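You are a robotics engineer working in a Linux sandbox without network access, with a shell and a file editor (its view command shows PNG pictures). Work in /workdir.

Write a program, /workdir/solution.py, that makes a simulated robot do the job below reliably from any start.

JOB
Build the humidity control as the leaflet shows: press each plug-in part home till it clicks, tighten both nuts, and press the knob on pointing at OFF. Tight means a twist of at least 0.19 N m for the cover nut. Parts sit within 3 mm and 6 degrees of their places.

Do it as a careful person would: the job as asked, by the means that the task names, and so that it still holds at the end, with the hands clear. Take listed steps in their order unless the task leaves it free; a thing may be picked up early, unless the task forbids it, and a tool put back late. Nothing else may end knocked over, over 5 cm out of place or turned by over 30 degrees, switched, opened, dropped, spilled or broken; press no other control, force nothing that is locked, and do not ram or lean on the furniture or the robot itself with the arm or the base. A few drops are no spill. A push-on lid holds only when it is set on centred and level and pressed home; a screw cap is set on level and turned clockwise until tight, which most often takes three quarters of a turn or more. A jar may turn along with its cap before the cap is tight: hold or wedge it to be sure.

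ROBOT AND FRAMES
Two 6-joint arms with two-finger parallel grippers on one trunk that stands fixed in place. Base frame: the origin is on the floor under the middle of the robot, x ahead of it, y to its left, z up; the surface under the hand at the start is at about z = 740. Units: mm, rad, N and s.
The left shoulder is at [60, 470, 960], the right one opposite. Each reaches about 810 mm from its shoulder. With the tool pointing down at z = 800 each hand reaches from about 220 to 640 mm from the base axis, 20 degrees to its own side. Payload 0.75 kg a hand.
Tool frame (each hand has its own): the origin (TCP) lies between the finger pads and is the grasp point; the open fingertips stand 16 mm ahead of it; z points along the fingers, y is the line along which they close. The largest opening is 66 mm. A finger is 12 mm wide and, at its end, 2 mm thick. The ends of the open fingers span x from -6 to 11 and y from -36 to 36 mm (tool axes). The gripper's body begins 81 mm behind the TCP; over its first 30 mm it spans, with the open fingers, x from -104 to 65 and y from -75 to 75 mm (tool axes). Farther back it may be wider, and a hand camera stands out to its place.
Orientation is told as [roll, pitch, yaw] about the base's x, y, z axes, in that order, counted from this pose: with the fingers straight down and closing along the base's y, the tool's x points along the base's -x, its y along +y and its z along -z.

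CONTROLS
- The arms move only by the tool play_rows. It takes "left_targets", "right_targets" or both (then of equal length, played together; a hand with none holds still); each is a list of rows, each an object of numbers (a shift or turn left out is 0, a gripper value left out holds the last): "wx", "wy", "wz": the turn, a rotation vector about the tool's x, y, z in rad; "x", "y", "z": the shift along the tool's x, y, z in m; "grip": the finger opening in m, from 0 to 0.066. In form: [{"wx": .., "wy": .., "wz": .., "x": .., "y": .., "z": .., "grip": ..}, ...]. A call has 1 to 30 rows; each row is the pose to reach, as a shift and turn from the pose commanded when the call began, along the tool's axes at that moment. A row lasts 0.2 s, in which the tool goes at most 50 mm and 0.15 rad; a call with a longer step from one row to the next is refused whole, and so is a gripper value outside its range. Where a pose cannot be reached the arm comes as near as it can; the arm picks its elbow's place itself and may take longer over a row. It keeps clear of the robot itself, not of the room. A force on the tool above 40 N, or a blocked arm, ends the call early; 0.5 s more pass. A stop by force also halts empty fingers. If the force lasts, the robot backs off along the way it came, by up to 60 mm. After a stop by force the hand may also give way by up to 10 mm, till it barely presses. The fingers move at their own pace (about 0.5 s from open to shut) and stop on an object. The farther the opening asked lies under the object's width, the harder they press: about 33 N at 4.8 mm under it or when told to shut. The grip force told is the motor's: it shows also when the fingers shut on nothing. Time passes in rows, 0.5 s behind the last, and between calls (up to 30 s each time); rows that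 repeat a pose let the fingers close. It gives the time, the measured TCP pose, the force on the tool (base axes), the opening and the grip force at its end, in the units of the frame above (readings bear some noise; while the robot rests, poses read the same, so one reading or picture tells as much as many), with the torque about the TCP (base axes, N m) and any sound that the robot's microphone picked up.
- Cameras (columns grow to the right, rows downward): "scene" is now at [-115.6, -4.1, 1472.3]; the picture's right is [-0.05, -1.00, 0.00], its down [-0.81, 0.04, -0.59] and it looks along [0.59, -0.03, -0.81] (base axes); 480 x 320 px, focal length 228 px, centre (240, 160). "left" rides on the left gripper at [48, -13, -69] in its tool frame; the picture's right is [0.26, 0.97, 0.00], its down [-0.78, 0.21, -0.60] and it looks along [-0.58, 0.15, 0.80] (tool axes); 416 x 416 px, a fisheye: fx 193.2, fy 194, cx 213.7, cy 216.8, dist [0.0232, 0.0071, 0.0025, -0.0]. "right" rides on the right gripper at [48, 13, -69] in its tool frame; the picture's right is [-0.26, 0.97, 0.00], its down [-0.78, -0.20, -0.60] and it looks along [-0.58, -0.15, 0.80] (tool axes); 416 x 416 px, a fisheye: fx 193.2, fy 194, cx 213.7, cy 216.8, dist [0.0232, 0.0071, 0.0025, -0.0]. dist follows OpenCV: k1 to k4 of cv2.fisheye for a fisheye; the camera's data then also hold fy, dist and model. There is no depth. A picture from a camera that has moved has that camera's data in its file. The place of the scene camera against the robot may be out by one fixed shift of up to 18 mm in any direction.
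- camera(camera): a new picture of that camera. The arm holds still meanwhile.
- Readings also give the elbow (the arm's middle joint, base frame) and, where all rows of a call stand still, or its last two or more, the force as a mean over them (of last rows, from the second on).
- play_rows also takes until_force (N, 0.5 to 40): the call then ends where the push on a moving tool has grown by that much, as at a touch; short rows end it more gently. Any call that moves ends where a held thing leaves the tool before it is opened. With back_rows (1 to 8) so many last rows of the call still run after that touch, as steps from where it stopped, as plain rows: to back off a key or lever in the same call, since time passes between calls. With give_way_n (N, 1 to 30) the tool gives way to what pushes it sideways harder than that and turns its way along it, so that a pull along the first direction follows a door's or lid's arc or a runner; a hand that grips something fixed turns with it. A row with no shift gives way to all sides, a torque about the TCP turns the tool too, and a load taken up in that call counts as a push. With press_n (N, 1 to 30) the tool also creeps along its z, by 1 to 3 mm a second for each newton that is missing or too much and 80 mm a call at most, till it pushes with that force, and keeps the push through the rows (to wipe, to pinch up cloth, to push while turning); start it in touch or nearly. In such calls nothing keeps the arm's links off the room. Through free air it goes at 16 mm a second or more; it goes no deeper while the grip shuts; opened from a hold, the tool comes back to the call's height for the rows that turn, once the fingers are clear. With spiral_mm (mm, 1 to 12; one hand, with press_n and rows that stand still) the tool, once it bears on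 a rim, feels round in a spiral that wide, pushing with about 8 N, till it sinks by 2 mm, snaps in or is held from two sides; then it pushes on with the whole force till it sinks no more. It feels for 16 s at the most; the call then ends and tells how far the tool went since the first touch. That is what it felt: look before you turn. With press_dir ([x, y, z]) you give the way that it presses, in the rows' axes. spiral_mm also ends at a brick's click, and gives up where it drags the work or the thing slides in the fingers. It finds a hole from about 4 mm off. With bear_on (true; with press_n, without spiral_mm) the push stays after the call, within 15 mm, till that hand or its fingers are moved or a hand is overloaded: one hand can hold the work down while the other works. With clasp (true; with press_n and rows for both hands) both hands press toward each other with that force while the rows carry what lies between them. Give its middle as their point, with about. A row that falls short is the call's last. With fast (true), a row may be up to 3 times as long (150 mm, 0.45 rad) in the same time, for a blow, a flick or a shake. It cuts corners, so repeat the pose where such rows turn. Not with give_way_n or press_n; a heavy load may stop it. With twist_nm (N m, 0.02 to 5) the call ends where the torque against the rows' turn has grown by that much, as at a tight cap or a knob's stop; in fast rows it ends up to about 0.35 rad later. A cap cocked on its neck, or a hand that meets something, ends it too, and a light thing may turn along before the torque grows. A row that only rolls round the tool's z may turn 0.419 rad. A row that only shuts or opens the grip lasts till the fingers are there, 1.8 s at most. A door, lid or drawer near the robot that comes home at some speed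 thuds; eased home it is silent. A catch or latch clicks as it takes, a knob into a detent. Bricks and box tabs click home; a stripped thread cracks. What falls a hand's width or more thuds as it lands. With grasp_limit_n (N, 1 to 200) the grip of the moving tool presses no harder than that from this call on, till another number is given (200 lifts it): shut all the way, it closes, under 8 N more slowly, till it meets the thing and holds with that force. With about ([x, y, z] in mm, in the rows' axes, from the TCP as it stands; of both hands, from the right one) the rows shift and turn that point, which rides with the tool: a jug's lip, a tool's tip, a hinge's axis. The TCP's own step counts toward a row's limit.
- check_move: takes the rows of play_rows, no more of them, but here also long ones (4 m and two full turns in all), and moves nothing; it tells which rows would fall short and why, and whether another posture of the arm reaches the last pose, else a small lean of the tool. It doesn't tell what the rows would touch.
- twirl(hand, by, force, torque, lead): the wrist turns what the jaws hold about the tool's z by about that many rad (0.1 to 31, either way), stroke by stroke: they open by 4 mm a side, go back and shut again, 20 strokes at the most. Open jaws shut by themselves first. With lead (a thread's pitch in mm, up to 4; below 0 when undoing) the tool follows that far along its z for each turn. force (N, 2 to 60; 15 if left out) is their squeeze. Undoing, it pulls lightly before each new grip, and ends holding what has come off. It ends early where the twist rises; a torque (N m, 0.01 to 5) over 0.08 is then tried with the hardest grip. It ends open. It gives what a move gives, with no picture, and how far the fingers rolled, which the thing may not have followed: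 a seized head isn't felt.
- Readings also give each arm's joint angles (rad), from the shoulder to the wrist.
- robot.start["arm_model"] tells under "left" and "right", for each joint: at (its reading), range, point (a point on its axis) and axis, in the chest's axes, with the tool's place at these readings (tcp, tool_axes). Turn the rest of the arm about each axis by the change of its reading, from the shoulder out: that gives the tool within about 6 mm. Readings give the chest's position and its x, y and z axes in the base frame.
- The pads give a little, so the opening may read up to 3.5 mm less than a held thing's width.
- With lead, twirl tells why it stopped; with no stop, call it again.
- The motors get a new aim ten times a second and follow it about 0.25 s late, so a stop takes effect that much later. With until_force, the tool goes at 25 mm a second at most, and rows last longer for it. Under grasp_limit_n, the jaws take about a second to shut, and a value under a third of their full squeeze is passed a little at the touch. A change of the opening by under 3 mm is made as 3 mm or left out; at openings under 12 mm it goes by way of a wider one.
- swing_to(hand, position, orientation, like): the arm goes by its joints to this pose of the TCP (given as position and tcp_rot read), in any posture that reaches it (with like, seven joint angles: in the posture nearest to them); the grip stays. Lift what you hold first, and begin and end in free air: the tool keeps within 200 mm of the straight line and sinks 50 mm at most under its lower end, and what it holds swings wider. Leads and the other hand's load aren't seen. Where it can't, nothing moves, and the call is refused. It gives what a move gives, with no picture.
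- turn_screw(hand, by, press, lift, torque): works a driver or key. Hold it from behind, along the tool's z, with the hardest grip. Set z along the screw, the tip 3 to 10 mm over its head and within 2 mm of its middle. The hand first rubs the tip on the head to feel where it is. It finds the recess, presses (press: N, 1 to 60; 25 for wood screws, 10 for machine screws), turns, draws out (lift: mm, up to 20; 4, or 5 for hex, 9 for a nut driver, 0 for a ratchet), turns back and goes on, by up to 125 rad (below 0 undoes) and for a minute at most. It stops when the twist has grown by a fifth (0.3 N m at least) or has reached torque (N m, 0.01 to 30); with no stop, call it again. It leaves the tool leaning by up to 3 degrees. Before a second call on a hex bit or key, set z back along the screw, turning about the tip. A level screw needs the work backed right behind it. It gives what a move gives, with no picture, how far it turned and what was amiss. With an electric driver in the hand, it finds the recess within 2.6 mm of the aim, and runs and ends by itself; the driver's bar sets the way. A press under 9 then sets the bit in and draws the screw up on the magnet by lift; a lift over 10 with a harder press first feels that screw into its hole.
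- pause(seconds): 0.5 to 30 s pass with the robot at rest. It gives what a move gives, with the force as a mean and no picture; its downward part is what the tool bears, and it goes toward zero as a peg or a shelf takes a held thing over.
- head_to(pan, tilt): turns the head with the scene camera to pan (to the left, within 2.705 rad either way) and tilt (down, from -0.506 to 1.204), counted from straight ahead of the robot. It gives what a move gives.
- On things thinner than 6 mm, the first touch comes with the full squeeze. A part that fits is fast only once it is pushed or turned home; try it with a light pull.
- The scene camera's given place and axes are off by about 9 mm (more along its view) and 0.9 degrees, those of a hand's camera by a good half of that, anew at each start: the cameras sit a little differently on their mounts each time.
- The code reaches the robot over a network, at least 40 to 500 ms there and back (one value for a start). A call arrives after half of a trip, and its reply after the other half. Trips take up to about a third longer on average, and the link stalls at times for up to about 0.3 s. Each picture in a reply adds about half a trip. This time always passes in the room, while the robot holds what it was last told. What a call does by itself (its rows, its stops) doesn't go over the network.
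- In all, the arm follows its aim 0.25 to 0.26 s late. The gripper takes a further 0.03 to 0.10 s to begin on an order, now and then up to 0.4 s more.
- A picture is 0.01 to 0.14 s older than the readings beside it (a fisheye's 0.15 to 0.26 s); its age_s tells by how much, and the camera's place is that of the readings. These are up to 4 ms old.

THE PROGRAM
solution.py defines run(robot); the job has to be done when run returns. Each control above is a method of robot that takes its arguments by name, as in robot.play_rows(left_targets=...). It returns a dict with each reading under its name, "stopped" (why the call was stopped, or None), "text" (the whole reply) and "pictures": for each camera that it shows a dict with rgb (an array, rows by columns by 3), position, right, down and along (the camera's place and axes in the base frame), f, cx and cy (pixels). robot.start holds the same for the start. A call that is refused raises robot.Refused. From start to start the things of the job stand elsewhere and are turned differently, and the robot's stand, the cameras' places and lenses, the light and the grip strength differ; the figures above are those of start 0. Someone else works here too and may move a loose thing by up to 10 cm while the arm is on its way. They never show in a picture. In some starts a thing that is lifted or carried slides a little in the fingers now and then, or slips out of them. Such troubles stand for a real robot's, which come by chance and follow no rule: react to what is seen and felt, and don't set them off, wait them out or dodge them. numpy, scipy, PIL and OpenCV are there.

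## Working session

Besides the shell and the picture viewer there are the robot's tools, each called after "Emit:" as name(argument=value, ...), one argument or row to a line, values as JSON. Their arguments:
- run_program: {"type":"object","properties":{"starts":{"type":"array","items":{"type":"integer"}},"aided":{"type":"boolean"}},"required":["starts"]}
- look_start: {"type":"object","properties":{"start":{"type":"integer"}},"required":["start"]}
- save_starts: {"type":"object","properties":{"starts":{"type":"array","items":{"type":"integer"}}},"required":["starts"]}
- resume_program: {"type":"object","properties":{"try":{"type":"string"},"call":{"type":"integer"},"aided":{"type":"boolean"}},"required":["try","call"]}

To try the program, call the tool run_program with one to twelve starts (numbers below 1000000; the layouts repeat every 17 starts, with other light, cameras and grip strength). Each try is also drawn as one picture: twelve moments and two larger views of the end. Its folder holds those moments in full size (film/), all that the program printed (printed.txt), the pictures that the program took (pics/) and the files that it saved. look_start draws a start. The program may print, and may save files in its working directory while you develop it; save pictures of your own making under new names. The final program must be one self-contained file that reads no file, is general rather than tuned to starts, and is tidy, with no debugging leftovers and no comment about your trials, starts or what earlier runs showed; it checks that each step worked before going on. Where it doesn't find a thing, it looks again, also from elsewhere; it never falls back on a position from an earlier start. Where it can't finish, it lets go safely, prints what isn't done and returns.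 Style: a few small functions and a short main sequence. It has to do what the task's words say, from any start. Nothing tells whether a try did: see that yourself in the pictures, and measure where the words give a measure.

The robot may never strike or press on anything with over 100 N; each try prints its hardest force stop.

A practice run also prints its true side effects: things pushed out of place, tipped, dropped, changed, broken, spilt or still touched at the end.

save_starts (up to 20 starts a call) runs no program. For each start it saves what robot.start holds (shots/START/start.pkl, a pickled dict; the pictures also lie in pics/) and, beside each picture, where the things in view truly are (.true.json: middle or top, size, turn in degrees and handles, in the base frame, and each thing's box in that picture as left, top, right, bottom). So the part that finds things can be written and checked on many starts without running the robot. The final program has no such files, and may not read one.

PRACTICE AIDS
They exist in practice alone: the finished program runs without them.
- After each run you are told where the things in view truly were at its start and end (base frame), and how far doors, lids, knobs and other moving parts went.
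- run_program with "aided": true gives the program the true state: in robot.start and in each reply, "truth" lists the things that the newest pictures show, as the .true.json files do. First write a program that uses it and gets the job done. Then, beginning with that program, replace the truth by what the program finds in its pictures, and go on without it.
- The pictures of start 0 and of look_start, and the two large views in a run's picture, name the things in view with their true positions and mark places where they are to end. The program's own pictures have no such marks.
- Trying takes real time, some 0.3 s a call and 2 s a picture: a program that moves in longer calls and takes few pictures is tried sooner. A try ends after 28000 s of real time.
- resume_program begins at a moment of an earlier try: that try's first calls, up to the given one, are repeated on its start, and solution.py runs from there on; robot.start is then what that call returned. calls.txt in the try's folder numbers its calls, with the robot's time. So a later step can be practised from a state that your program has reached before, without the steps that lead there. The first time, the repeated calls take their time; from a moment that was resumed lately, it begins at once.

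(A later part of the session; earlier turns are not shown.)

```bash
cd /workdir; ls; ls src dev; wc -l src/*.py; cat src/e_arm.py
```

```text
dev
pics
runs
shots
solution.py
src
start0
truth_all.txt
v
dev:
S.pkl
V5.pkl
W7.pkl
__pycache__
cal.pkl
colours.pkl
fing.pkl
fing2.pkl
h.py
k.py
kit.pkl
loc.pkl
m.py
mg.py
n.py
pcbP.pkl
pl.py
poses7.pkl
poses_0.pkl
poses_1.pkl
poses_10.pkl
poses_11.pkl
poses_12.pkl
poses_13.pkl
poses_14.pkl
poses_15.pkl
poses_16.pkl
poses_2.pkl
poses_3.pkl
poses_4.pkl
poses_5.pkl
poses_6.pkl
poses_7.pkl
poses_8.pkl
poses_9.pkl
t1.py
t10.py
t11.py
t12.py
t13.py
t14.py
t15.py
t16.py
t17.py
t18.py
t19.py
t2.py
t20.py
t21.py
t22.py
t23.py
t24.py
t25.py
t26.py
t27.py
t28.py
t29.py
t3.py
t30.py
t31.py
t32.py
t33.py
t34.py
t35.py
t36.py
t37.py
t38.py
t39.py
t4.py
t40.py
t41.py
t5.py
t6.py
t7.py
t8.py
t9.py
u.py
x1.py
x2.py
x3.py
x4.py
x5.py
x6.py
x7.py

src:
a_geometry.py
b_models.py
c_vision.py
d_kinematics.py
e_arm.py
f_parts.py
g_plan.py
h_search.py
i_bench.py
j_moves.py
  197 src/a_geometry.py
  104 src/b_models.py
  169 src/c_vision.py
   99 src/d_kinematics.py
  119 src/e_arm.py
   80 src/f_parts.py
  147 src/g_plan.py
  177 src/h_search.py
  220 src/i_bench.py
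  118 src/j_moves.py
 1430 total


# ---------------------------------------------------------------- moving an arm

class Setback(Exception):
    """A step did not go as planned."""


class Arm:
    """One arm. Its joints are soft and stick, so each is aimed past its goal."""

    def __init__(self, robot, name, kit):
        self.robot, self.name, self.sign = robot, name, 1 if name == "right" else -1
        self.read(robot.start)
        self.seat = inverse(forward(self.sign, self.joints)) @ View(robot.start["pictures"][name]).camera
        self.model = Calibration(self.sign, inverse(kit), self.seat)
        self.hand, self.drift = Hand(self.seat[:3, 3]), np.eye(4)
        self.aim = self.joints
        self.load = self.hold = self.first_hold = self.width = None

    @property
    def tool(self):
        return self.drift @ self.model.tool(self.joints)

    def joints_for(self, tools):
        return self.model.joints(inverse(self.drift) @ tools)

    def read(self, reply):
        self.reply, self.opening = reply, reply[self.name + "_opening"]
        self.joints = np.delete(reply[self.name + "_joint angles"], 2)
        axes = Rotation.from_euler("xyz", reply[self.name + "_tcp_rot"]).as_matrix() * (-1, 1, -1)
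        self.refine(pose(reply[self.name + "_position"], axes), 0.0005)

    def refine(self, tool, joint_error):
        """Sharpen the coarse joint readings with the reading of the tool's pose."""
        slopes = jacobian(self.sign, self.joints)
        pulls = slopes.T @ spread(0.1, 0.07)
        miss = difference(tool, forward(self.sign, self.joints))
        self.joints = self.joints + np.linalg.solve(pulls @ slopes + np.eye(6) / joint_error ** 2, pulls @ miss)

    def play(self, aims, grips=None, **options):
        """Play rows of aimed joint angles, each with a finger opening if grips are given."""
        for first in range(0, len(aims), 30):
            batch = np.array(aims[first:first + 30])
            steps = inverse(forward(self.sign, self.aim)) @ forward(self.sign, batch)
            table = np.c_[steps[:, :3, 3] / 1000, turn_vector(steps[:, :3, :3])]
            if grips is not None:
                table = np.c_[table, np.clip(np.broadcast_to(grips, len(aims))[first:first + 30], 0, 66) / 1000]
            rows = [dict(zip(("x", "y", "z", "wx", "wy", "wz", "grip"), row)) for row in table.tolist()]
            self.read(self.robot.play_rows(**{self.name + "_targets": rows}, **options))
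            self.aim = batch[-1]
            if self.reply["stopped"]:
                self.aim = self.joints
                raise Setback(f"the {self.name} arm was stopped: {self.reply['stopped']}")

    def between(self, start, end, pace):
        """Joint angles up to the end, so that the tool goes at most pace mm, or 1/300 of that in rad, a row."""
        tools = forward(self.sign, np.linspace(start, end, 21))
        mm, degrees = distance(tools[1:], tools[:-1])
        count = int(np.ceil(20 * max(mm.max(), 300 * np.radians(degrees.max()), 1e-6) / pace))
        return list(np.linspace(start, end, count + 1)[1:])

    def leads(self, joints):
        """How far the aim has to lie ahead of each joint, at the least, to move it backward and forward."""
        load = np.hypot(*(forward(self.sign, joints)[:2, 3] - (60, -470 * self.sign))) / 700
        return np.array([[-3, -36 * load, -11, -3, -6, -3], [2, -10 * load, -4, 2, 0, 2]]) / 1000

    def sweep(self, route, pace=36, grip=None):
        """Go briskly through a list of joint angles."""
        aims = [self.aim] + [np.minimum(joints + self.leads(joints).mean(0), HIGHEST - 0.002) for joints in route]
        self.play([row for a, b in zip(aims, aims[1:]) for row in self.between(a, b, pace)], grip)

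    def resume(self):
        """Aim the arm at where it is, by its joints, so that its aim is known exactly again."""
        self.aim = np.minimum(self.joints + self.leads(self.joints).mean(0), HIGHEST - 0.002)
        tool = forward(self.sign, self.aim)
        angles = Rotation.from_matrix(tool[:3, :3] * (-1, 1, -1)).as_euler("xyz")
        self.read(self.robot.swing_to(hand=self.name, position=tool[:3, 3].tolist(), orientation=angles.tolist(),
                                      like=np.insert(self.aim, 2, 0).tolist()))

    def way_to(self, tool):
        """The joint motion toward a pose nearby; small errors are left to the joints that stick least."""
        size = np.abs(difference(tool, self.tool) * (1, 1, 1, 200, 200, 200)).max()
        damping, way = np.diag(((0.002 + 0.003 * size) * np.array([1, 1, 0.7, 2, 2, 2])) ** -2), np.zeros(6)
        for _ in range(3):
            slopes = np.kron(np.eye(2), self.model.base[:3, :3]) @ jacobian(self.sign, self.joints + way + self.model.offsets)
            pulls = slopes.T @ spread((0.25, 0.25, 0.6), 0.4)
            miss = difference(tool, self.drift @ self.model.tool(self.joints + way))
            way = way + np.linalg.solve(pulls @ slopes + damping, pulls @ miss - damping @ way)
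        return way

    def step(self, tool, pace=4, grip=None):
        """Go slowly to a pose nearby."""
        way, lead = self.way_to(tool), self.aim - self.joints
        if slack(self.joints + way) < -0.1:
            raise Setback(f"the {self.name} arm cannot reach there")
        backward_lead, forward_lead = self.leads(self.joints)
        lead = np.select([way < -0.001, way > 0.001], [np.minimum(lead, backward_lead), np.maximum(lead, forward_lead)], lead)
        aims = np.minimum(self.between(self.joints + lead, self.joints + way + lead, pace), HIGHEST - 0.002)
        self.play(self.between(self.aim, aims[0], 30) + list(aims[1:]), grip)

    def settle(self, tool, within=0.6, tries=5):
        for _ in range(tries):
            mm, degrees = distance(tool, self.tool)
            if mm < within and degrees < within:
                break
            self.step(tool)

    def press(self, force, rows=3, **options):
        """Push straight down with that force; returns what was heard."""
        down = -forward(self.sign, self.aim)[2, :3]
        self.read(self.robot.play_rows(**{self.name + "_targets": [{"z": 0}] * rows}, press_n=force,
                                       press_dir=down.tolist(), **options))
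        heard = self.reply.get("heard", "")
        self.resume()
        return heard

    def grip(self, opening, force=200):
        self.play([self.aim] * 2, opening, grasp_limit_n=force)
```

```bash
cd /workdir; cat src/j_moves.py; cat dev/h.py; cat dev/x7.py
```

```text
# ---------------------------------------------------------------- taking, putting down and pressing home

def lifted(tool, height):
    """The tool's pose moved up in the plane between its fingers."""
    return shifted(tool, height * unit(Z - tool[:3, 1] * tool[2, 1]))


def take(bench, arm, part, grasp, opening):
    bench.travel(arm, lifted(part.pose @ grasp, 32), opening)
    bench.confirm(part, bench.look(arm))
    tool = part.pose @ grasp
    for height in (18, 9, 3):
        arm.step(lifted(tool, height))
    arm.settle(tool, 1.2)
    arm.grip(0)
    if not opening - 26 < arm.opening < opening - 5 or arm.opening < 3:
        raise Setback(f"the fingers missed the {part.name}")
    arm.load, arm.width = part, arm.opening
    arm.hold = arm.first_hold = part.squeezed(inverse(arm.tool) @ part.pose)
    for height in (12, 20):
        arm.step(shifted(arm.tool, height * Z))
    bench.check_hold(arm)


def bring(bench, arm, goal, heights):
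    """Carry the load over the goal and down to the last of the heights, looking on the way."""
    bench.travel(arm, shifted(goal, heights[0] * Z) @ inverse(arm.hold))
    for height in heights[1:]:
        bench.check_hold(arm)
        arm.settle(shifted(goal, height * Z) @ inverse(arm.hold), 1.2, 3)
    arm.settle(shifted(goal, heights[-1] * Z) @ inverse(arm.hold), 1.0, 4)


def let_go(bench, arm, gap):
    part = arm.load
    part.pose = arm.tool @ arm.hold
    arm.grip(arm.opening + gap + 1)
    arm.load, tool = None, arm.tool
    for height in (8, 20, 36):
        arm.step(lifted(tool, height), 6)


def put_down(bench, arm, place):
    part = arm.load
    bring(bench, arm, place, (25, 10, 4))
    arm.press(2)
    let_go(bench, arm, TAKE_GAP)
    part.pose = shifted(place, (part.centre - apply(place, part.middle)) * (1, 1, 0))
    part.information = spread((3, 3, 0.2), (0.3, 0.3, 5))
    bench.confirm(part, bench.look(arm))


def press_home(bench, arm, goal):
    part = arm.load
    bring(bench, arm, goal, (32, 18, 11))
    heard = arm.press(20, spiral_mm=5)
    if "snap" not in heard and (arm.tool @ arm.hold)[2, 3] < goal[2, 3] + FOOT - 1.5:
        heard = arm.press(30, 12)
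    if "snap" not in heard:
        raise Setback(f"the {part.name} did not click")
    let_go(bench, arm, RELEASE_GAP)
    part.pose, part.fitted = goal, True


def lower_board(bench, arm, goal):
    """Thread the circuit board over the studs and down onto its posts."""
    part = arm.load
    bring(bench, arm, goal, (76, 70, 63))
    for height in (56, 49, 44, 38, 28, 18, 9, 2):
        if height > 45:
            bench.check_hold(arm)
        arm.settle(shifted(goal, height * Z) @ inverse(arm.hold), 1.2, 3)
        if (arm.tool @ arm.hold)[2, 3] > goal[2, 3] + height + 4:
            arm.press(6, spiral_mm=3)
    arm.press(3)
    if (arm.tool @ arm.hold)[2, 3] > goal[2, 3] + 3:
        raise Setback("the circuit board did not go down")
    let_go(bench, arm, RELEASE_GAP + 3)
    part.pose, part.fitted = goal, True
    view = bench.look(arm)
    bench.refit(bench.case, [view], spread((1, 1, 0.05), (0.02, 0.02, 0.4)))
    bench.refit(part, [view], spread((1, 1, 0.05), (0.02, 0.02, 0.4)))


def recover(bench, part):
    """Get the hands clear after a setback. A part that is no longer held has to be found anew."""
    for arm in bench.arms:
        if not bench.is_parked(arm):
            arm.resume()
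            if arm.load is None or arm.opening < arm.width - 2.5:
                arm.grip(arm.opening + 6)
                arm.load = None
            arm.sweep(bench.ascent(arm, arm.tool, bench.lowest(arm, arm.tool) + 30)[1:], 8)
    return any(arm.load for arm in bench.arms)


def install(bench, part, parent, fit):
    """Bring a part to its place by as many moves as it takes; returns whether it got there."""
    setbacks, near = 0, None
    while not part.fitted and setbacks < 7:
        try:
            if part.pose is None:
                bench.find(part, near)
            arm, grasp, opening, place, final = plan(bench.arms, part, bench.relief(part), parent.pose @ part.seat @ part.twins)
            if arm.load is None:
                take(bench, arm, part, grasp, opening)
            elif final:
                fit(bench, arm, place)
            else:
                put_down(bench, arm, place)
        except Setback as setback:
            print(f"{part.name}: {setback}")
            setbacks, near = setbacks + 1, None if part.pose is None else part.centre
            if not recover(bench, part):
                part.pose = None
    return part.fitted
"experiment harness"
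import sys; sys.path.insert(0,'/workdir/dev')
from n import *
import n as N, os
def tofile(): sys.stdout=open('log.txt','w',buffering=1)
class Tap:
    def __init__(s,robot,n0=0): s._r=robot; s.n=n0; s.start=robot.start; s.Refused=robot.Refused; s.log=[]; s.verbose=False
    def __getattr__(s,name):
        if name.startswith('_'): raise AttributeError(name)
        f=getattr(s._r,name)
        def g(*a,**k):
            try: r=f(*a,**k)
            except s.Refused as e: print('REFUSED',name,e); raise
            s.n+=1
            extra={a:b for a,b in r.items() if not a.startswith(('left_','right_','chest','head','stop','left joints','right joints')) and a not in('text','time','pictures','truth','taken')}
            if extra or r['stopped']: print(f'   #{s.n}',(r['stopped'] or '').replace('; the commanded pose is now the measured one','').replace('stopped in ',''),str(extra).replace('tool went since the first touch','went'),r.get('left_mean force') if 'left_targets' in k else r.get('right_mean force'))
            if 'truth' in r: s.truth=r['truth']
            return r
        return g
    def __getstate__(s): return {}
def checkpoint(b,name,**more):
    pickle.dump((b,b.robot.n,more),open(f'ck_{name}.pkl','wb')); print('CK',name,'call',b.robot.n)
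def restore(robot,path):
    b,n,more=pickle.load(open('/workdir/runs/'+path,'rb')); t=Tap(robot,n); b.robot=t
    for a in b.arms: a.robot=t; a.__dict__.pop('leads',None)
    pcb,pl,cover,nuts,knob=all_parts(); new={p.name:p for p in [pcb,*pl,cover,*nuts,knob]}
    for p in b.parts:
        if p.name in new: p.__dict__={**new[p.name].__dict__,**{k:v for k,v in p.__dict__.items() if k in('pose','information','fitted')}}
    b.case.shape=case_shape()
    return b,more
def show(b,arm,tag='',goal=None):
    r=arm.reply; s=f"{tag} #{b.robot.n} t{r['time']:.0f} tcp{arm.tool[:3,3].round(1)} e{((arm.joints-arm.aim)*1e3).round().astype(int)} F{np.array(r[arm.name+'_contact_force']).round()} M{np.array(r[arm.name+'_wrist_torque']).round(2)} op{arm.opening}"
    if goal is not None: s+=f" err{(difference(arm.tool,goal)*[1,1,1,57.3,57.3,57.3]).round(1)}"
    print(s)
def tw(a,b): return (difference(a,b)*[1,1,1,57.3,57.3,57.3]).round(2)
def snap(b,view,name,things=None):
    im=draw(view,things if things is not None else [(p.shape,p.pose) for p in b.parts if p.pose is not None],2,sp=4)
    cv2.imwrite(f'my_{name}.png',im[:,:,::-1])
def truth_poses(b,st,views):
    "rough poses from the saved truth, sharpened by fits"
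    T=truth(st); names={'red fuse':'red fuse','purple fuse':'purple fuse','sensor':'humidity sensor','knob':'control knob','cover':'control cover'}
    for p in [b.cover]+b.plug_ins+b.nuts+[b.knob]:
        n=names.get(p.name) or ('plug-in relay' if 'relay' in p.name else 'cover nut' if 'nut' in p.name else p.name.replace('plug','terminal plug'))
        if not T.get(n): continue
        t=T[n].pop(0); c=np.array(t['centre'])-kit_of(st); best=[]
        vs=[v for v in views if v.shows(v.project(c[None]),20)[0] and v.cast([],v.project(c[None]))[3][0]<0]
        vs=sorted(vs,key=lambda v:np.linalg.norm(v.camera[:3,3]-c))[:4]
        for r in [X*np.radians(t['tilt']),Y*np.radians(t['tilt'])][:1+(t['tilt']>0)]:
            for a in range(0,360,90 if p.name!='knob' else 20):
                R=turn(Z*np.radians(t['yaw']+a))@turn(r); f=Fit(vs,[(p.shape,pose(c-R@p.middle,R))],b.things(p),spread(1,4),4,c); best.append((f.score,a,f.pose))
        s,a,p.pose=max(best,key=lambda b:b[0]); print(p.name,round(s,2),len(vs),(p.centre-c).round(1),end='; ')
    print()

def trace(b):
    old=N.Arm.step
    def step(self,tool,*a,**k):
        q0=self.joints; way=self.way_to(tool); old(self,tool,*a,**k)
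        print('    step way',(way*1e3).round().astype(int),'miss',((self.joints-q0-way)*1e3).round(1),'err',tw(self.tool,tool).round(1),'lead',((self.aim-self.joints)*1e3).round().astype(int))
    N.Arm.step=step

def zoom(b,view,name,part,half=35):
    th=[(part.shape,part.pose)]+[(p.shape,p.pose) for p in (b.pcb,) if p is not part]
    cv2.imwrite(f'my_{name}.png',overlay(view,th,part.centre,half if part.small else 130,400)[:,:,::-1])
def watch(b):
    "prints and snaps round the main actions"
    B=N.Bench; A=N.Arm
    ch,cf,pr,st,gr=B.check_hold,B.confirm,A.press,A.settle,A.grip
    def check_hold(s,arm):
        h0=arm.hold; v=ch(s,arm); print(f' #{s.robot.n} hold',v.hold_score,v.placed,tw(arm.hold,h0).round(1),'drift',tw(arm.tool,arm.model.tool(arm.joints)).round(1)); zoom(s,v,f'{s.robot.n:04}h',arm.load); return v
    def confirm(s,part,view,*a,**k):
        p0=part.pose
        try: return cf(s,part,view,*a,**k)
        finally:
            if part.pose is not None: print(f' #{s.robot.n} confirm',part.name,round(getattr(view,'score',0),2),view.placed,tw(part.pose,p0).round(1)); zoom(s,view,f'{s.robot.n:04}c',part)
    def press(s,*a,**k):
        t0=s.tool; r=pr(s,*a,**k); print(f' #{s.robot.n} press',a,k,repr(r),'went',tw(s.tool,t0).round(1),'load at',(s.tool@s.hold)[:3,3].round(1) if s.load else ''); return r
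    def settle(s,tool,*a,**k):
        n=s.robot.n; r=st(s,tool,*a,**k); print(f' #{s.robot.n} settled in',s.robot.n-n,tw(s.tool,tool).round(1)); return r
    def grip(s,*a,**k):
        t0=s.tool; r=gr(s,*a,**k); print(f' #{s.robot.n} grip',np.round(a,1),s.opening,'moved',tw(s.tool,t0).round(1)[:3]); return r
    pl,rc=N.plan,B.recognise
    def plan(arms,p,*a,**k):
        r=arm,g,o,to,ok=pl(arms,p,*a,**k); print(f'#{b.robot.n} PLAN',p.name,arm.name,'held' if arm.load else p.centre.round(),'tilts',tilt(p.pose@g).round(),tilt(to@g).round(),'pinch',apply(g,(3.7,0,13.5)).round(),g[:3,1].round(1),'cam up',(to@g)[2,0].round(1),'o',round(o),ok or to[:3,3].round()); return r
    def recognise(s,parts,views):
        rc(s,parts,views); print(f'#{s.robot.n} FOUND',len(views),'views',[(p.name,None if p.pose is None else p.centre.round().tolist()) for p in parts] if len(parts)<3 else [p.name for p in parts if p.pose is None])
    N.plan,B.recognise=plan,recognise
    B.check_hold,B.confirm,A.press,A.settle,A.grip=check_hold,confirm,press,settle,grip

def survey_of(st):
    d=glob.glob(f'/workdir/runs/0[01][78]_start{st}/survey.pkl')[0]; V=[]
    for p in pickle.load(open(d,'rb')): v=View(p); v.riders=p['riders']; v.placed=True; V.append(v)
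    b,_=restore(type('R',(),dict(start=None,Refused=Exception))(),d[len('/workdir/runs/'):].replace('survey.pkl','ck_survey.pkl'))
    for p in b.parts[2:]: p.pose=None
    b.pcb.pose,b.case.pose=pose(STAND_PLACE),pose(CASE_PLACE)
    return b,V
from h import *
def run(robot):
    tofile(); b=Bench(Tap(robot)); watch(b); b.find_all(); checkpoint(b,'found')
    for p in [b.pcb]+b.plug_ins:
        ok=install(b,p,b.case if p is b.pcb else b.pcb,lower_board if p is b.pcb else press_home); checkpoint(b,p.name.split()[0])
        if not ok: print('GAVE UP',p.name); return
```

```bash
cd /workdir; cat src/a_geometry.py src/b_models.py
```

```text
import itertools

import cv2
import numpy as np
from scipy.spatial import ConvexHull
from scipy.spatial.transform import Rotation

X, Y, Z = np.eye(3)


# ---------------------------------------------------------------- poses (4 x 4 matrices, mm)

def unit(v):
    return v / np.maximum(np.linalg.norm(v, axis=-1, keepdims=True), 1e-12)


def turn(vector):
    return Rotation.from_rotvec(np.array(vector, float)).as_matrix()


def turn_vector(matrix):
    return Rotation.from_matrix(matrix).as_rotvec()


def pose(place=(0, 0, 0), axes=np.eye(3)):
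    result = np.zeros(np.broadcast_shapes(np.shape(place)[:-1], np.shape(axes)[:-2]) + (4, 4))
    result[..., :3, :3], result[..., :3, 3], result[..., 3, 3] = axes, place, 1
    return result


def inverse(p):
    back = np.swapaxes(p[..., :3, :3], -1, -2)
    return pose(-(back @ p[..., :3, 3:])[..., 0], back)


def apply(p, points):
    points = np.asarray(points, float)
    return points @ np.swapaxes(p[..., :3, :3], -1, -2) + (p[..., None, :3, 3] if points.ndim > 1 else p[..., :3, 3])


def shifted(p, shift):
    return pose(shift) @ p


def twisted(p, twist, pivot=None):
    """The pose turned by twist[3:] about the pivot (its own origin if none) and shifted by twist[:3]."""
    pivot = p[:3, 3] if pivot is None else pivot
    axes = turn(twist[3:])
    return pose(pivot - axes @ pivot + twist[:3], axes) @ p


def difference(goal, p):
    """The twist that takes p to the goal."""
    axes = goal[..., :3, :3] @ np.swapaxes(p[..., :3, :3], -1, -2)
    return np.concatenate([goal[..., :3, 3] - p[..., :3, 3], turn_vector(axes)], -1)


def distance(a, b):
    """How far two poses are apart, in mm and in degrees."""
    twist = difference(a, b)
    return np.linalg.norm(twist[..., :3], axis=-1), np.degrees(np.linalg.norm(twist[..., 3:], axis=-1))


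def heading(vector):
    return np.arctan2(vector[1], vector[0])


def spread(mm, degrees):
    """Information matrix of a pose that is known this well; each figure is one value or one per axis."""
    return np.diag(np.r_[np.broadcast_to(mm, 3), np.radians(np.broadcast_to(degrees, 3))] ** -2.0)


# ---------------------------------------------------------------- shapes made of convex solids

def box(x, y, z, colour):
    return np.array(list(itertools.product(x, y, z)), float), colour


def block(x, y, depth, width, z, colour):
    return box((x - depth / 2, x + depth / 2), (y - width / 2, y + width / 2), z, colour)


def disc(x, y, radius, z, colour, sides=16):
    angles = np.arange(sides) * 2 * np.pi / sides
    return np.array([(x + radius * np.cos(a), y + radius * np.sin(a), h) for h in z for a in angles]), colour


def frame(x, y, depth, width, wall, z, colour):
    """Four walls round a rectangular opening."""
    return ([block(x + s * (depth + wall) / 2, y, wall, width + 2 * wall, z, colour) for s in (-1, 1)]
            + [block(x, y + s * (width + wall) / 2, depth, wall, z, colour) for s in (-1, 1)])


def skin(solids, step):
    """Points about a step apart all over the solids' faces, and their corners."""
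    points = []
    for corners, _ in solids:
        for a, b, c in corners[ConvexHull(corners).simplices]:
            count = int(2 * np.linalg.norm([b - a, c - b, a - c], axis=1).max() / step) + 1
            u, v = np.array(np.tril_indices(count + 1))[..., None] / count
            points.append(a + u * (b - a) + v * (c - b))
    points = np.vstack(points)
    _, first = np.unique(np.round(points / step), axis=0, return_index=True)
    return np.vstack([points[first]] + [corners for corners, _ in solids])


class Shape:
    """Coloured convex solids, with points along their edges."""

    def __init__(self, solids, step=1.0):
        self.solids = solids
        self.colours = np.array([colour for _, colour in solids], float)
        self.corners = np.vstack([points for points, _ in solids])
        self.middles = np.array([(points.min(0) + points.max(0)) / 2 for points, _ in solids])
        self.radii = np.array([np.linalg.norm(p - m, axis=1).max() for (p, _), m in zip(solids, self.middles)])
        faces, edges, first = [], [], 0
        for points, _ in solids:
            planes, sides = self._hull(points)
            faces.append(planes)
            edges += [(first + a, first + b, n, m) for a, b, n, m in sides]
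            first += len(points)
        self.is_box = np.array([len(planes) <= 6 for planes in faces])
        self.planes = np.tile(np.float32([0, 0, 0, -1]), (len(faces), max(map(len, faces)), 1))
        for i, planes in enumerate(faces):
            self.planes[i, :len(planes)] = planes
        self._sample(*map(np.array, zip(*edges)), step)

    @staticmethod
    def _hull(points):
        hull = ConvexHull(points)
        alike = np.abs(hull.equations[:, None] - hull.equations).max(2) < 1e-4
        face = alike.argmax(1)
        sides = [(*np.delete(hull.simplices[i], k), hull.equations[i, :3], hull.equations[j, :3])
                 for i in range(len(face)) for k, j in enumerate(hull.neighbors[i]) if i < j and face[i] != face[j]]
        return hull.equations[np.unique(face)], sides

    def _sample(self, start, end, normal_a, normal_b, step):
        length = np.linalg.norm(self.corners[end] - self.corners[start], axis=1)
        count = np.round(length / step + 0.1).astype(int)
        edge = np.repeat(np.arange(len(count)), count)
        self.fraction = (np.arange(len(edge)) - np.repeat(np.cumsum(count) - count, count) + 0.5) / count[edge]
        self.start, self.end = start[edge], end[edge]
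        along = self.corners[self.end] - self.corners[self.start]
        self.points = self.corners[self.start] + along * self.fraction[:, None]
        self.tangents = along / count[edge, None]
        self.normal_a, self.normal_b = normal_a[edge], normal_b[edge]
        self.rounded = np.sum(self.normal_a * self.normal_b, 1) > 0.85
        self.rank = np.arange(len(edge)) * 0.618034 % 1

    def cast(self, origin, rays):
        """Distance, colour and normal of what each ray meets first (distance inf if nothing)."""
        to_middle = self.middles - origin
        along = np.float32(rays) @ np.float32(to_middle.T)
        outside = np.sum(to_middle ** 2, 1) - self.radii ** 2
        ray, solid = np.nonzero(along > np.where(outside > 0, np.sqrt(np.abs(outside)), -np.inf))
        depth, normals = np.full(len(ray), np.inf), np.zeros((len(ray), 3))
        height = np.float32(self.planes[..., :3] @ origin + self.planes[..., 3])
        for group, count in ((self.is_box[solid], 6), (~self.is_box[solid], self.planes.shape[1])):
            facing = self.planes[solid[group], :count, :3]
            slope = np.einsum("nkj,nj->nk", facing, np.float32(rays[ray[group]]))
            reach = -height[solid[group], :count] / np.where(slope == 0, 1e-9, slope)
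            entries = np.where(slope < 0, reach, -np.inf)
            entry, leave = entries.max(1), np.where(slope >= 0, reach, np.inf).min(1)
            depth[group] = np.where((entry <= leave) & (entry > 0), entry, np.inf)
            normals[group] = facing[np.arange(len(entry)), entries.argmax(1)]
        nearest = np.full(len(rays), np.inf)
        np.minimum.at(nearest, ray, depth)
        won = np.isfinite(depth) & (depth == nearest[ray])
        colour, normal = np.zeros((len(rays), 3)), np.zeros((len(rays), 3))
        colour[ray[won]], normal[ray[won]] = self.colours[solid[won]], normals[won]
        return nearest, colour, normal

    def facets(self, step):
        """For each colour of the surface: points about a step apart, and the area that each stands for, as a normal."""
        low, high, found = self.corners.min(0), self.corners.max(0), []
        counts = np.ceil((high - low) / step).astype(int)
        cells = low + (np.indices(counts).reshape(3, -1).T + 0.5) * (high - low) / counts
        for axis, side in itertools.product(range(3), (-1, 1)):
            origin = (low + high) / 2 + side * 3000 * np.eye(3)[axis]
            rays = unit(cells[cells[:, axis] == cells[0, axis]] - origin)
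            depth, colour, normal = self.cast(origin, rays)
            area = np.prod(np.delete((high - low) / counts, axis)) * np.abs(normal[:, [axis]])
            found.append(np.c_[colour, origin + rays * np.minimum(depth, 1e4)[:, None], normal * area][np.isfinite(depth)])
        colours, points, areas = np.split(np.float32(np.vstack(found)), 3, 1)
        return [(tuple(c), points[np.all(colours == c, 1)], areas[np.all(colours == c, 1)])
                for c in np.unique(colours, axis=0).astype(int).tolist() if tuple(c) != SLOT]


def cast(things, origin, rays):
    """Distance, colour, normal and index of the first of the (shape, pose) pairs that each ray meets."""
    depth, owner = np.full(len(rays), np.inf), np.full(len(rays), -1)
    colour, normal = np.zeros((len(rays), 3)), np.zeros((len(rays), 3))
    for i, (shape, at) in enumerate(things):
        d, c, n = shape.cast(apply(inverse(at), origin), rays @ at[:3, :3])
        nearer = d < depth
        depth[nearer], colour[nearer], normal[nearer], owner[nearer] = d[nearer], c[nearer], n[nearer] @ at[:3, :3].T, i
    return depth, colour, normal, owner


# ---------------------------------------------------------------- the kit and the gripper, as measured
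# The working frame has its origin on top of the kit board's middle, x away from the robot and y to the left.
# Every part has its origin at the middle of its underside, and these same axes once it is fitted.

WOOD, POCKET, TABLE_GREY, BOARD_GREEN = (190, 160, 113), (164, 124, 85), (140, 149, 148), (44, 92, 58)
WHITE, BLACK, SLOT, NAVY, SLATE = (220, 214, 200), (54, 52, 48), (65, 65, 62), (63, 72, 77), (72, 81, 86)
STEEL, BRASS, YELLOW = (140, 136, 132), (175, 138, 58), (228, 190, 52)
RED, PURPLE, GREEN, ORANGE = (205, 62, 54), (135, 84, 162), (80, 170, 98), (236, 134, 61)
BLUE, GREY = (62, 113, 184), (168, 171, 174)
BACKDROP = np.array([170.0, 160.0, 135.0])
LENS_CIRCLE = 222

TABLE_TOP, BOARD_SIZE, LEAFLET_FROM = -12, (320, 760), 215
CASE_PLACE, STAND_PLACE, PCB_LEVEL, COVER_LEVEL = (45, 0, 0), (70, 255, 8), 12, 6
STUDS, STUD_TOP, SOCKET_FLOOR, COVER_TOP, KNOB_LEVEL = (86, -86), 71, 3.6, 52, 62
KNOB_HEIGHT, FOOT, FINGERTIP, PAD_MIDDLE, BITE = 19.8, 6, 15, 3.7, 1.5

FUSE, SENSOR, RELAY, PLUG = (9, 22, 24), (14, 26, 32), (28, 22, 35), (13, 28, 26)
PLUG_INS = [("red fuse", FUSE, RED, (-2, 30)), ("purple fuse", FUSE, PURPLE, (-2, 60)),
            ("sensor", SENSOR, WHITE, (-4, -48)),
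            ("first relay", RELAY, YELLOW, (36, -5)), ("second relay", RELAY, YELLOW, (36, -52)),
            ("green plug", PLUG, GREEN, (-43, 60)), ("orange plug", PLUG, ORANGE, (-43, 20)),
            ("blue plug", PLUG, BLUE, (-43, -20)), ("grey plug", PLUG, GREY, (-43, -60))]
POCKETS = [(325, RELAY), (265, RELAY), (195, FUSE), (145, FUSE), (80, SENSOR),
           (-80, PLUG), (-140, PLUG), (-200, PLUG), (-260, PLUG)]


def kit_shape():
    solids = [block(0, 0, *BOARD_SIZE, (TABLE_TOP, 0), WOOD), block(-148.8, 0, 12.5, 120, (0, 0.1), WHITE)]
    for y, (depth, width, _) in POCKETS:
        solids += frame(-95, y, depth - 2.3, width - 2.3, 5.2, (0, 6), POCKET)
    for side in (-1, 1):
        solids.append(block(STAND_PLACE[0], STAND_PLACE[1] + side * 60, 130, 8, (0, STAND_PLACE[2]), POCKET))
        solids.append(block(CASE_PLACE[0], side * 106.3, 39.5, 11.8, (0, 5.5), NAVY))
        solids += [block(CASE_PLACE[0] + end * 71.4, side * 74.5, 11.8, 27.5, (0, 5.5), NAVY) for end in (-1, 1)]
    return Shape(solids)


def case_shape():
    solids = [block(0, 0, 129, 199, (0, 4), WHITE)] + frame(0, 0, 123.5, 193, 3.5, (0, 17.3), WHITE)
    for y in STUDS:
        solids += [disc(0, y, 4.2, (4, 54), BRASS), disc(0, y, 3.1, (54, STUD_TOP), BRASS)]
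    return Shape(solids + [disc(x, y, 5, (4, PCB_LEVEL), WHITE) for x in (-48, 48) for y in (-80, 0, 80)])


def pcb_shape():
    solids = [block(0, 0, 120, 190, (0, 1.5), BOARD_GREEN), block(37, 52, 29, 35, (1.5, 29), NAVY),
              disc(0, 0, 11, (1.5, 19.5), STEEL), disc(0, 0, 3, (19.5, 70), STEEL)]
    for _, size, colour, (x, y) in PLUG_INS:
        solids += frame(x, y, size[0] - 3.5, size[1] - 3.5, 2.4, (1.5, 9.2), BLACK if size == RELAY else colour)
    solids += [disc(0, y, 4.8, (1.5, 1.55), SLOT) for y in STUDS]
    return Shape(solids + [disc(x, y, 4, (1.5, 12.3), BLACK) for x, y in ((-24, 84), (32, -83.5), (45, -83.5))])


def plug_in_shape(size, colour):
    depth, width, height = size
    foot_colour = {FUSE: STEEL, RELAY: BLACK}.get(size, colour)
    foot = np.vstack([block(0, 0, depth - 4 - 2 * cut, width - 4 - 2 * cut, (1 - cut, FOOT), colour)[0] for cut in (0, 1)])
    solids = [block(0, 0, depth - 0.35, width - 0.35, (FOOT + 0.2, height - 0.15), colour), (foot, foot_colour)]
    if size == PLUG:
        solids += [block(0, y, depth - 0.3, 4.5, (10.3, 14.8), SLOT) for y in (-8, 0, 8)]
    if size == SENSOR:
        solids += [block(0, y, depth - 0.3, 1.6, (18, height - 0.1), SLOT) for y in (-8, -4, 0, 4, 8)]
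    return Shape(solids, 0.5)


def cover_shape():
    top = (COVER_TOP, COVER_TOP + 0.05)
    return Shape([block(0, 0, 138, 208, (0, COVER_TOP), WHITE), disc(0, 0, 24.3, (COVER_TOP, 63.2), WHITE, 24),
                  disc(0, 0, 4.1, (63, 63.25), BLACK, 12), block(-55, 0, 22, 200, top, NAVY)]
                 + [disc(0, y, 3.6, top, BLACK, 12) for y in STUDS])


def nut_shape():
    return Shape([disc(0, 0, 12.35, (3, 12.7), BRASS, 24), disc(0, 0, 7.3, (0, 3), BRASS),
                  disc(0, 0, 3.2, (-0.05, 12.75), BLACK, 12)], 0.5)


def knob_shape():
    return Shape([disc(0, 0, 15.6, (0, KNOB_HEIGHT), SLATE, 24),
                  box((-1.4, 1.4), (3, 15.2), (KNOB_HEIGHT, KNOB_HEIGHT + 0.1), WHITE)], 0.5)


def finger_solids(opening):
    """The wedges, and the knuckles behind them, in the tool's frame."""
    tip = [(x, y, FINGERTIP) for x in (-1.3, 8.7) for y in (0, 1.3)]
    wedge = np.array(tip + [(18.2, 5, -35), (18.4, 23.2, -35), (-26, 7, -55), (-26, 23, -55)])
    roll = disc(15.4, -48.5, 9.7, (5.3, 29.7), BLACK)[0][:, [0, 2, 1]]
    foot = box((-22, 16.2), (5.9, 29), (-85, -52), BLACK)[0]
    return [[((points + Y * opening / 2) * (1, side, 1), BLACK) for points in group for side in (-1, 1)]
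            for group in ([wedge], [roll, foot])]


def palm_solids(camera):
    """The rail, the motor, the wrist and the two camera housings, in the tool's frame."""
    return [box((-32, 22), (-76, 76), (-108, -81), BLACK), disc(0, 0, 48, (-225, -108), BLACK),
            box((-106, -30), (-24, 24), (-145, -92), BLACK), box((20, 67), camera[1] + np.array([-18, 18]), (-104, -62), BLACK)]


TABLE = Shape([block(100, 0, 1000, 1600, (-40, TABLE_TOP), TABLE_GREY)], 500)
KIT = kit_shape()
WALLS = Shape([box((LEAFLET_FROM - 3, 500), (-250, 250), (-12, 400), WHITE), box((-500, -345), (-700, 700), (-12, 400), BLACK)], 500)
```

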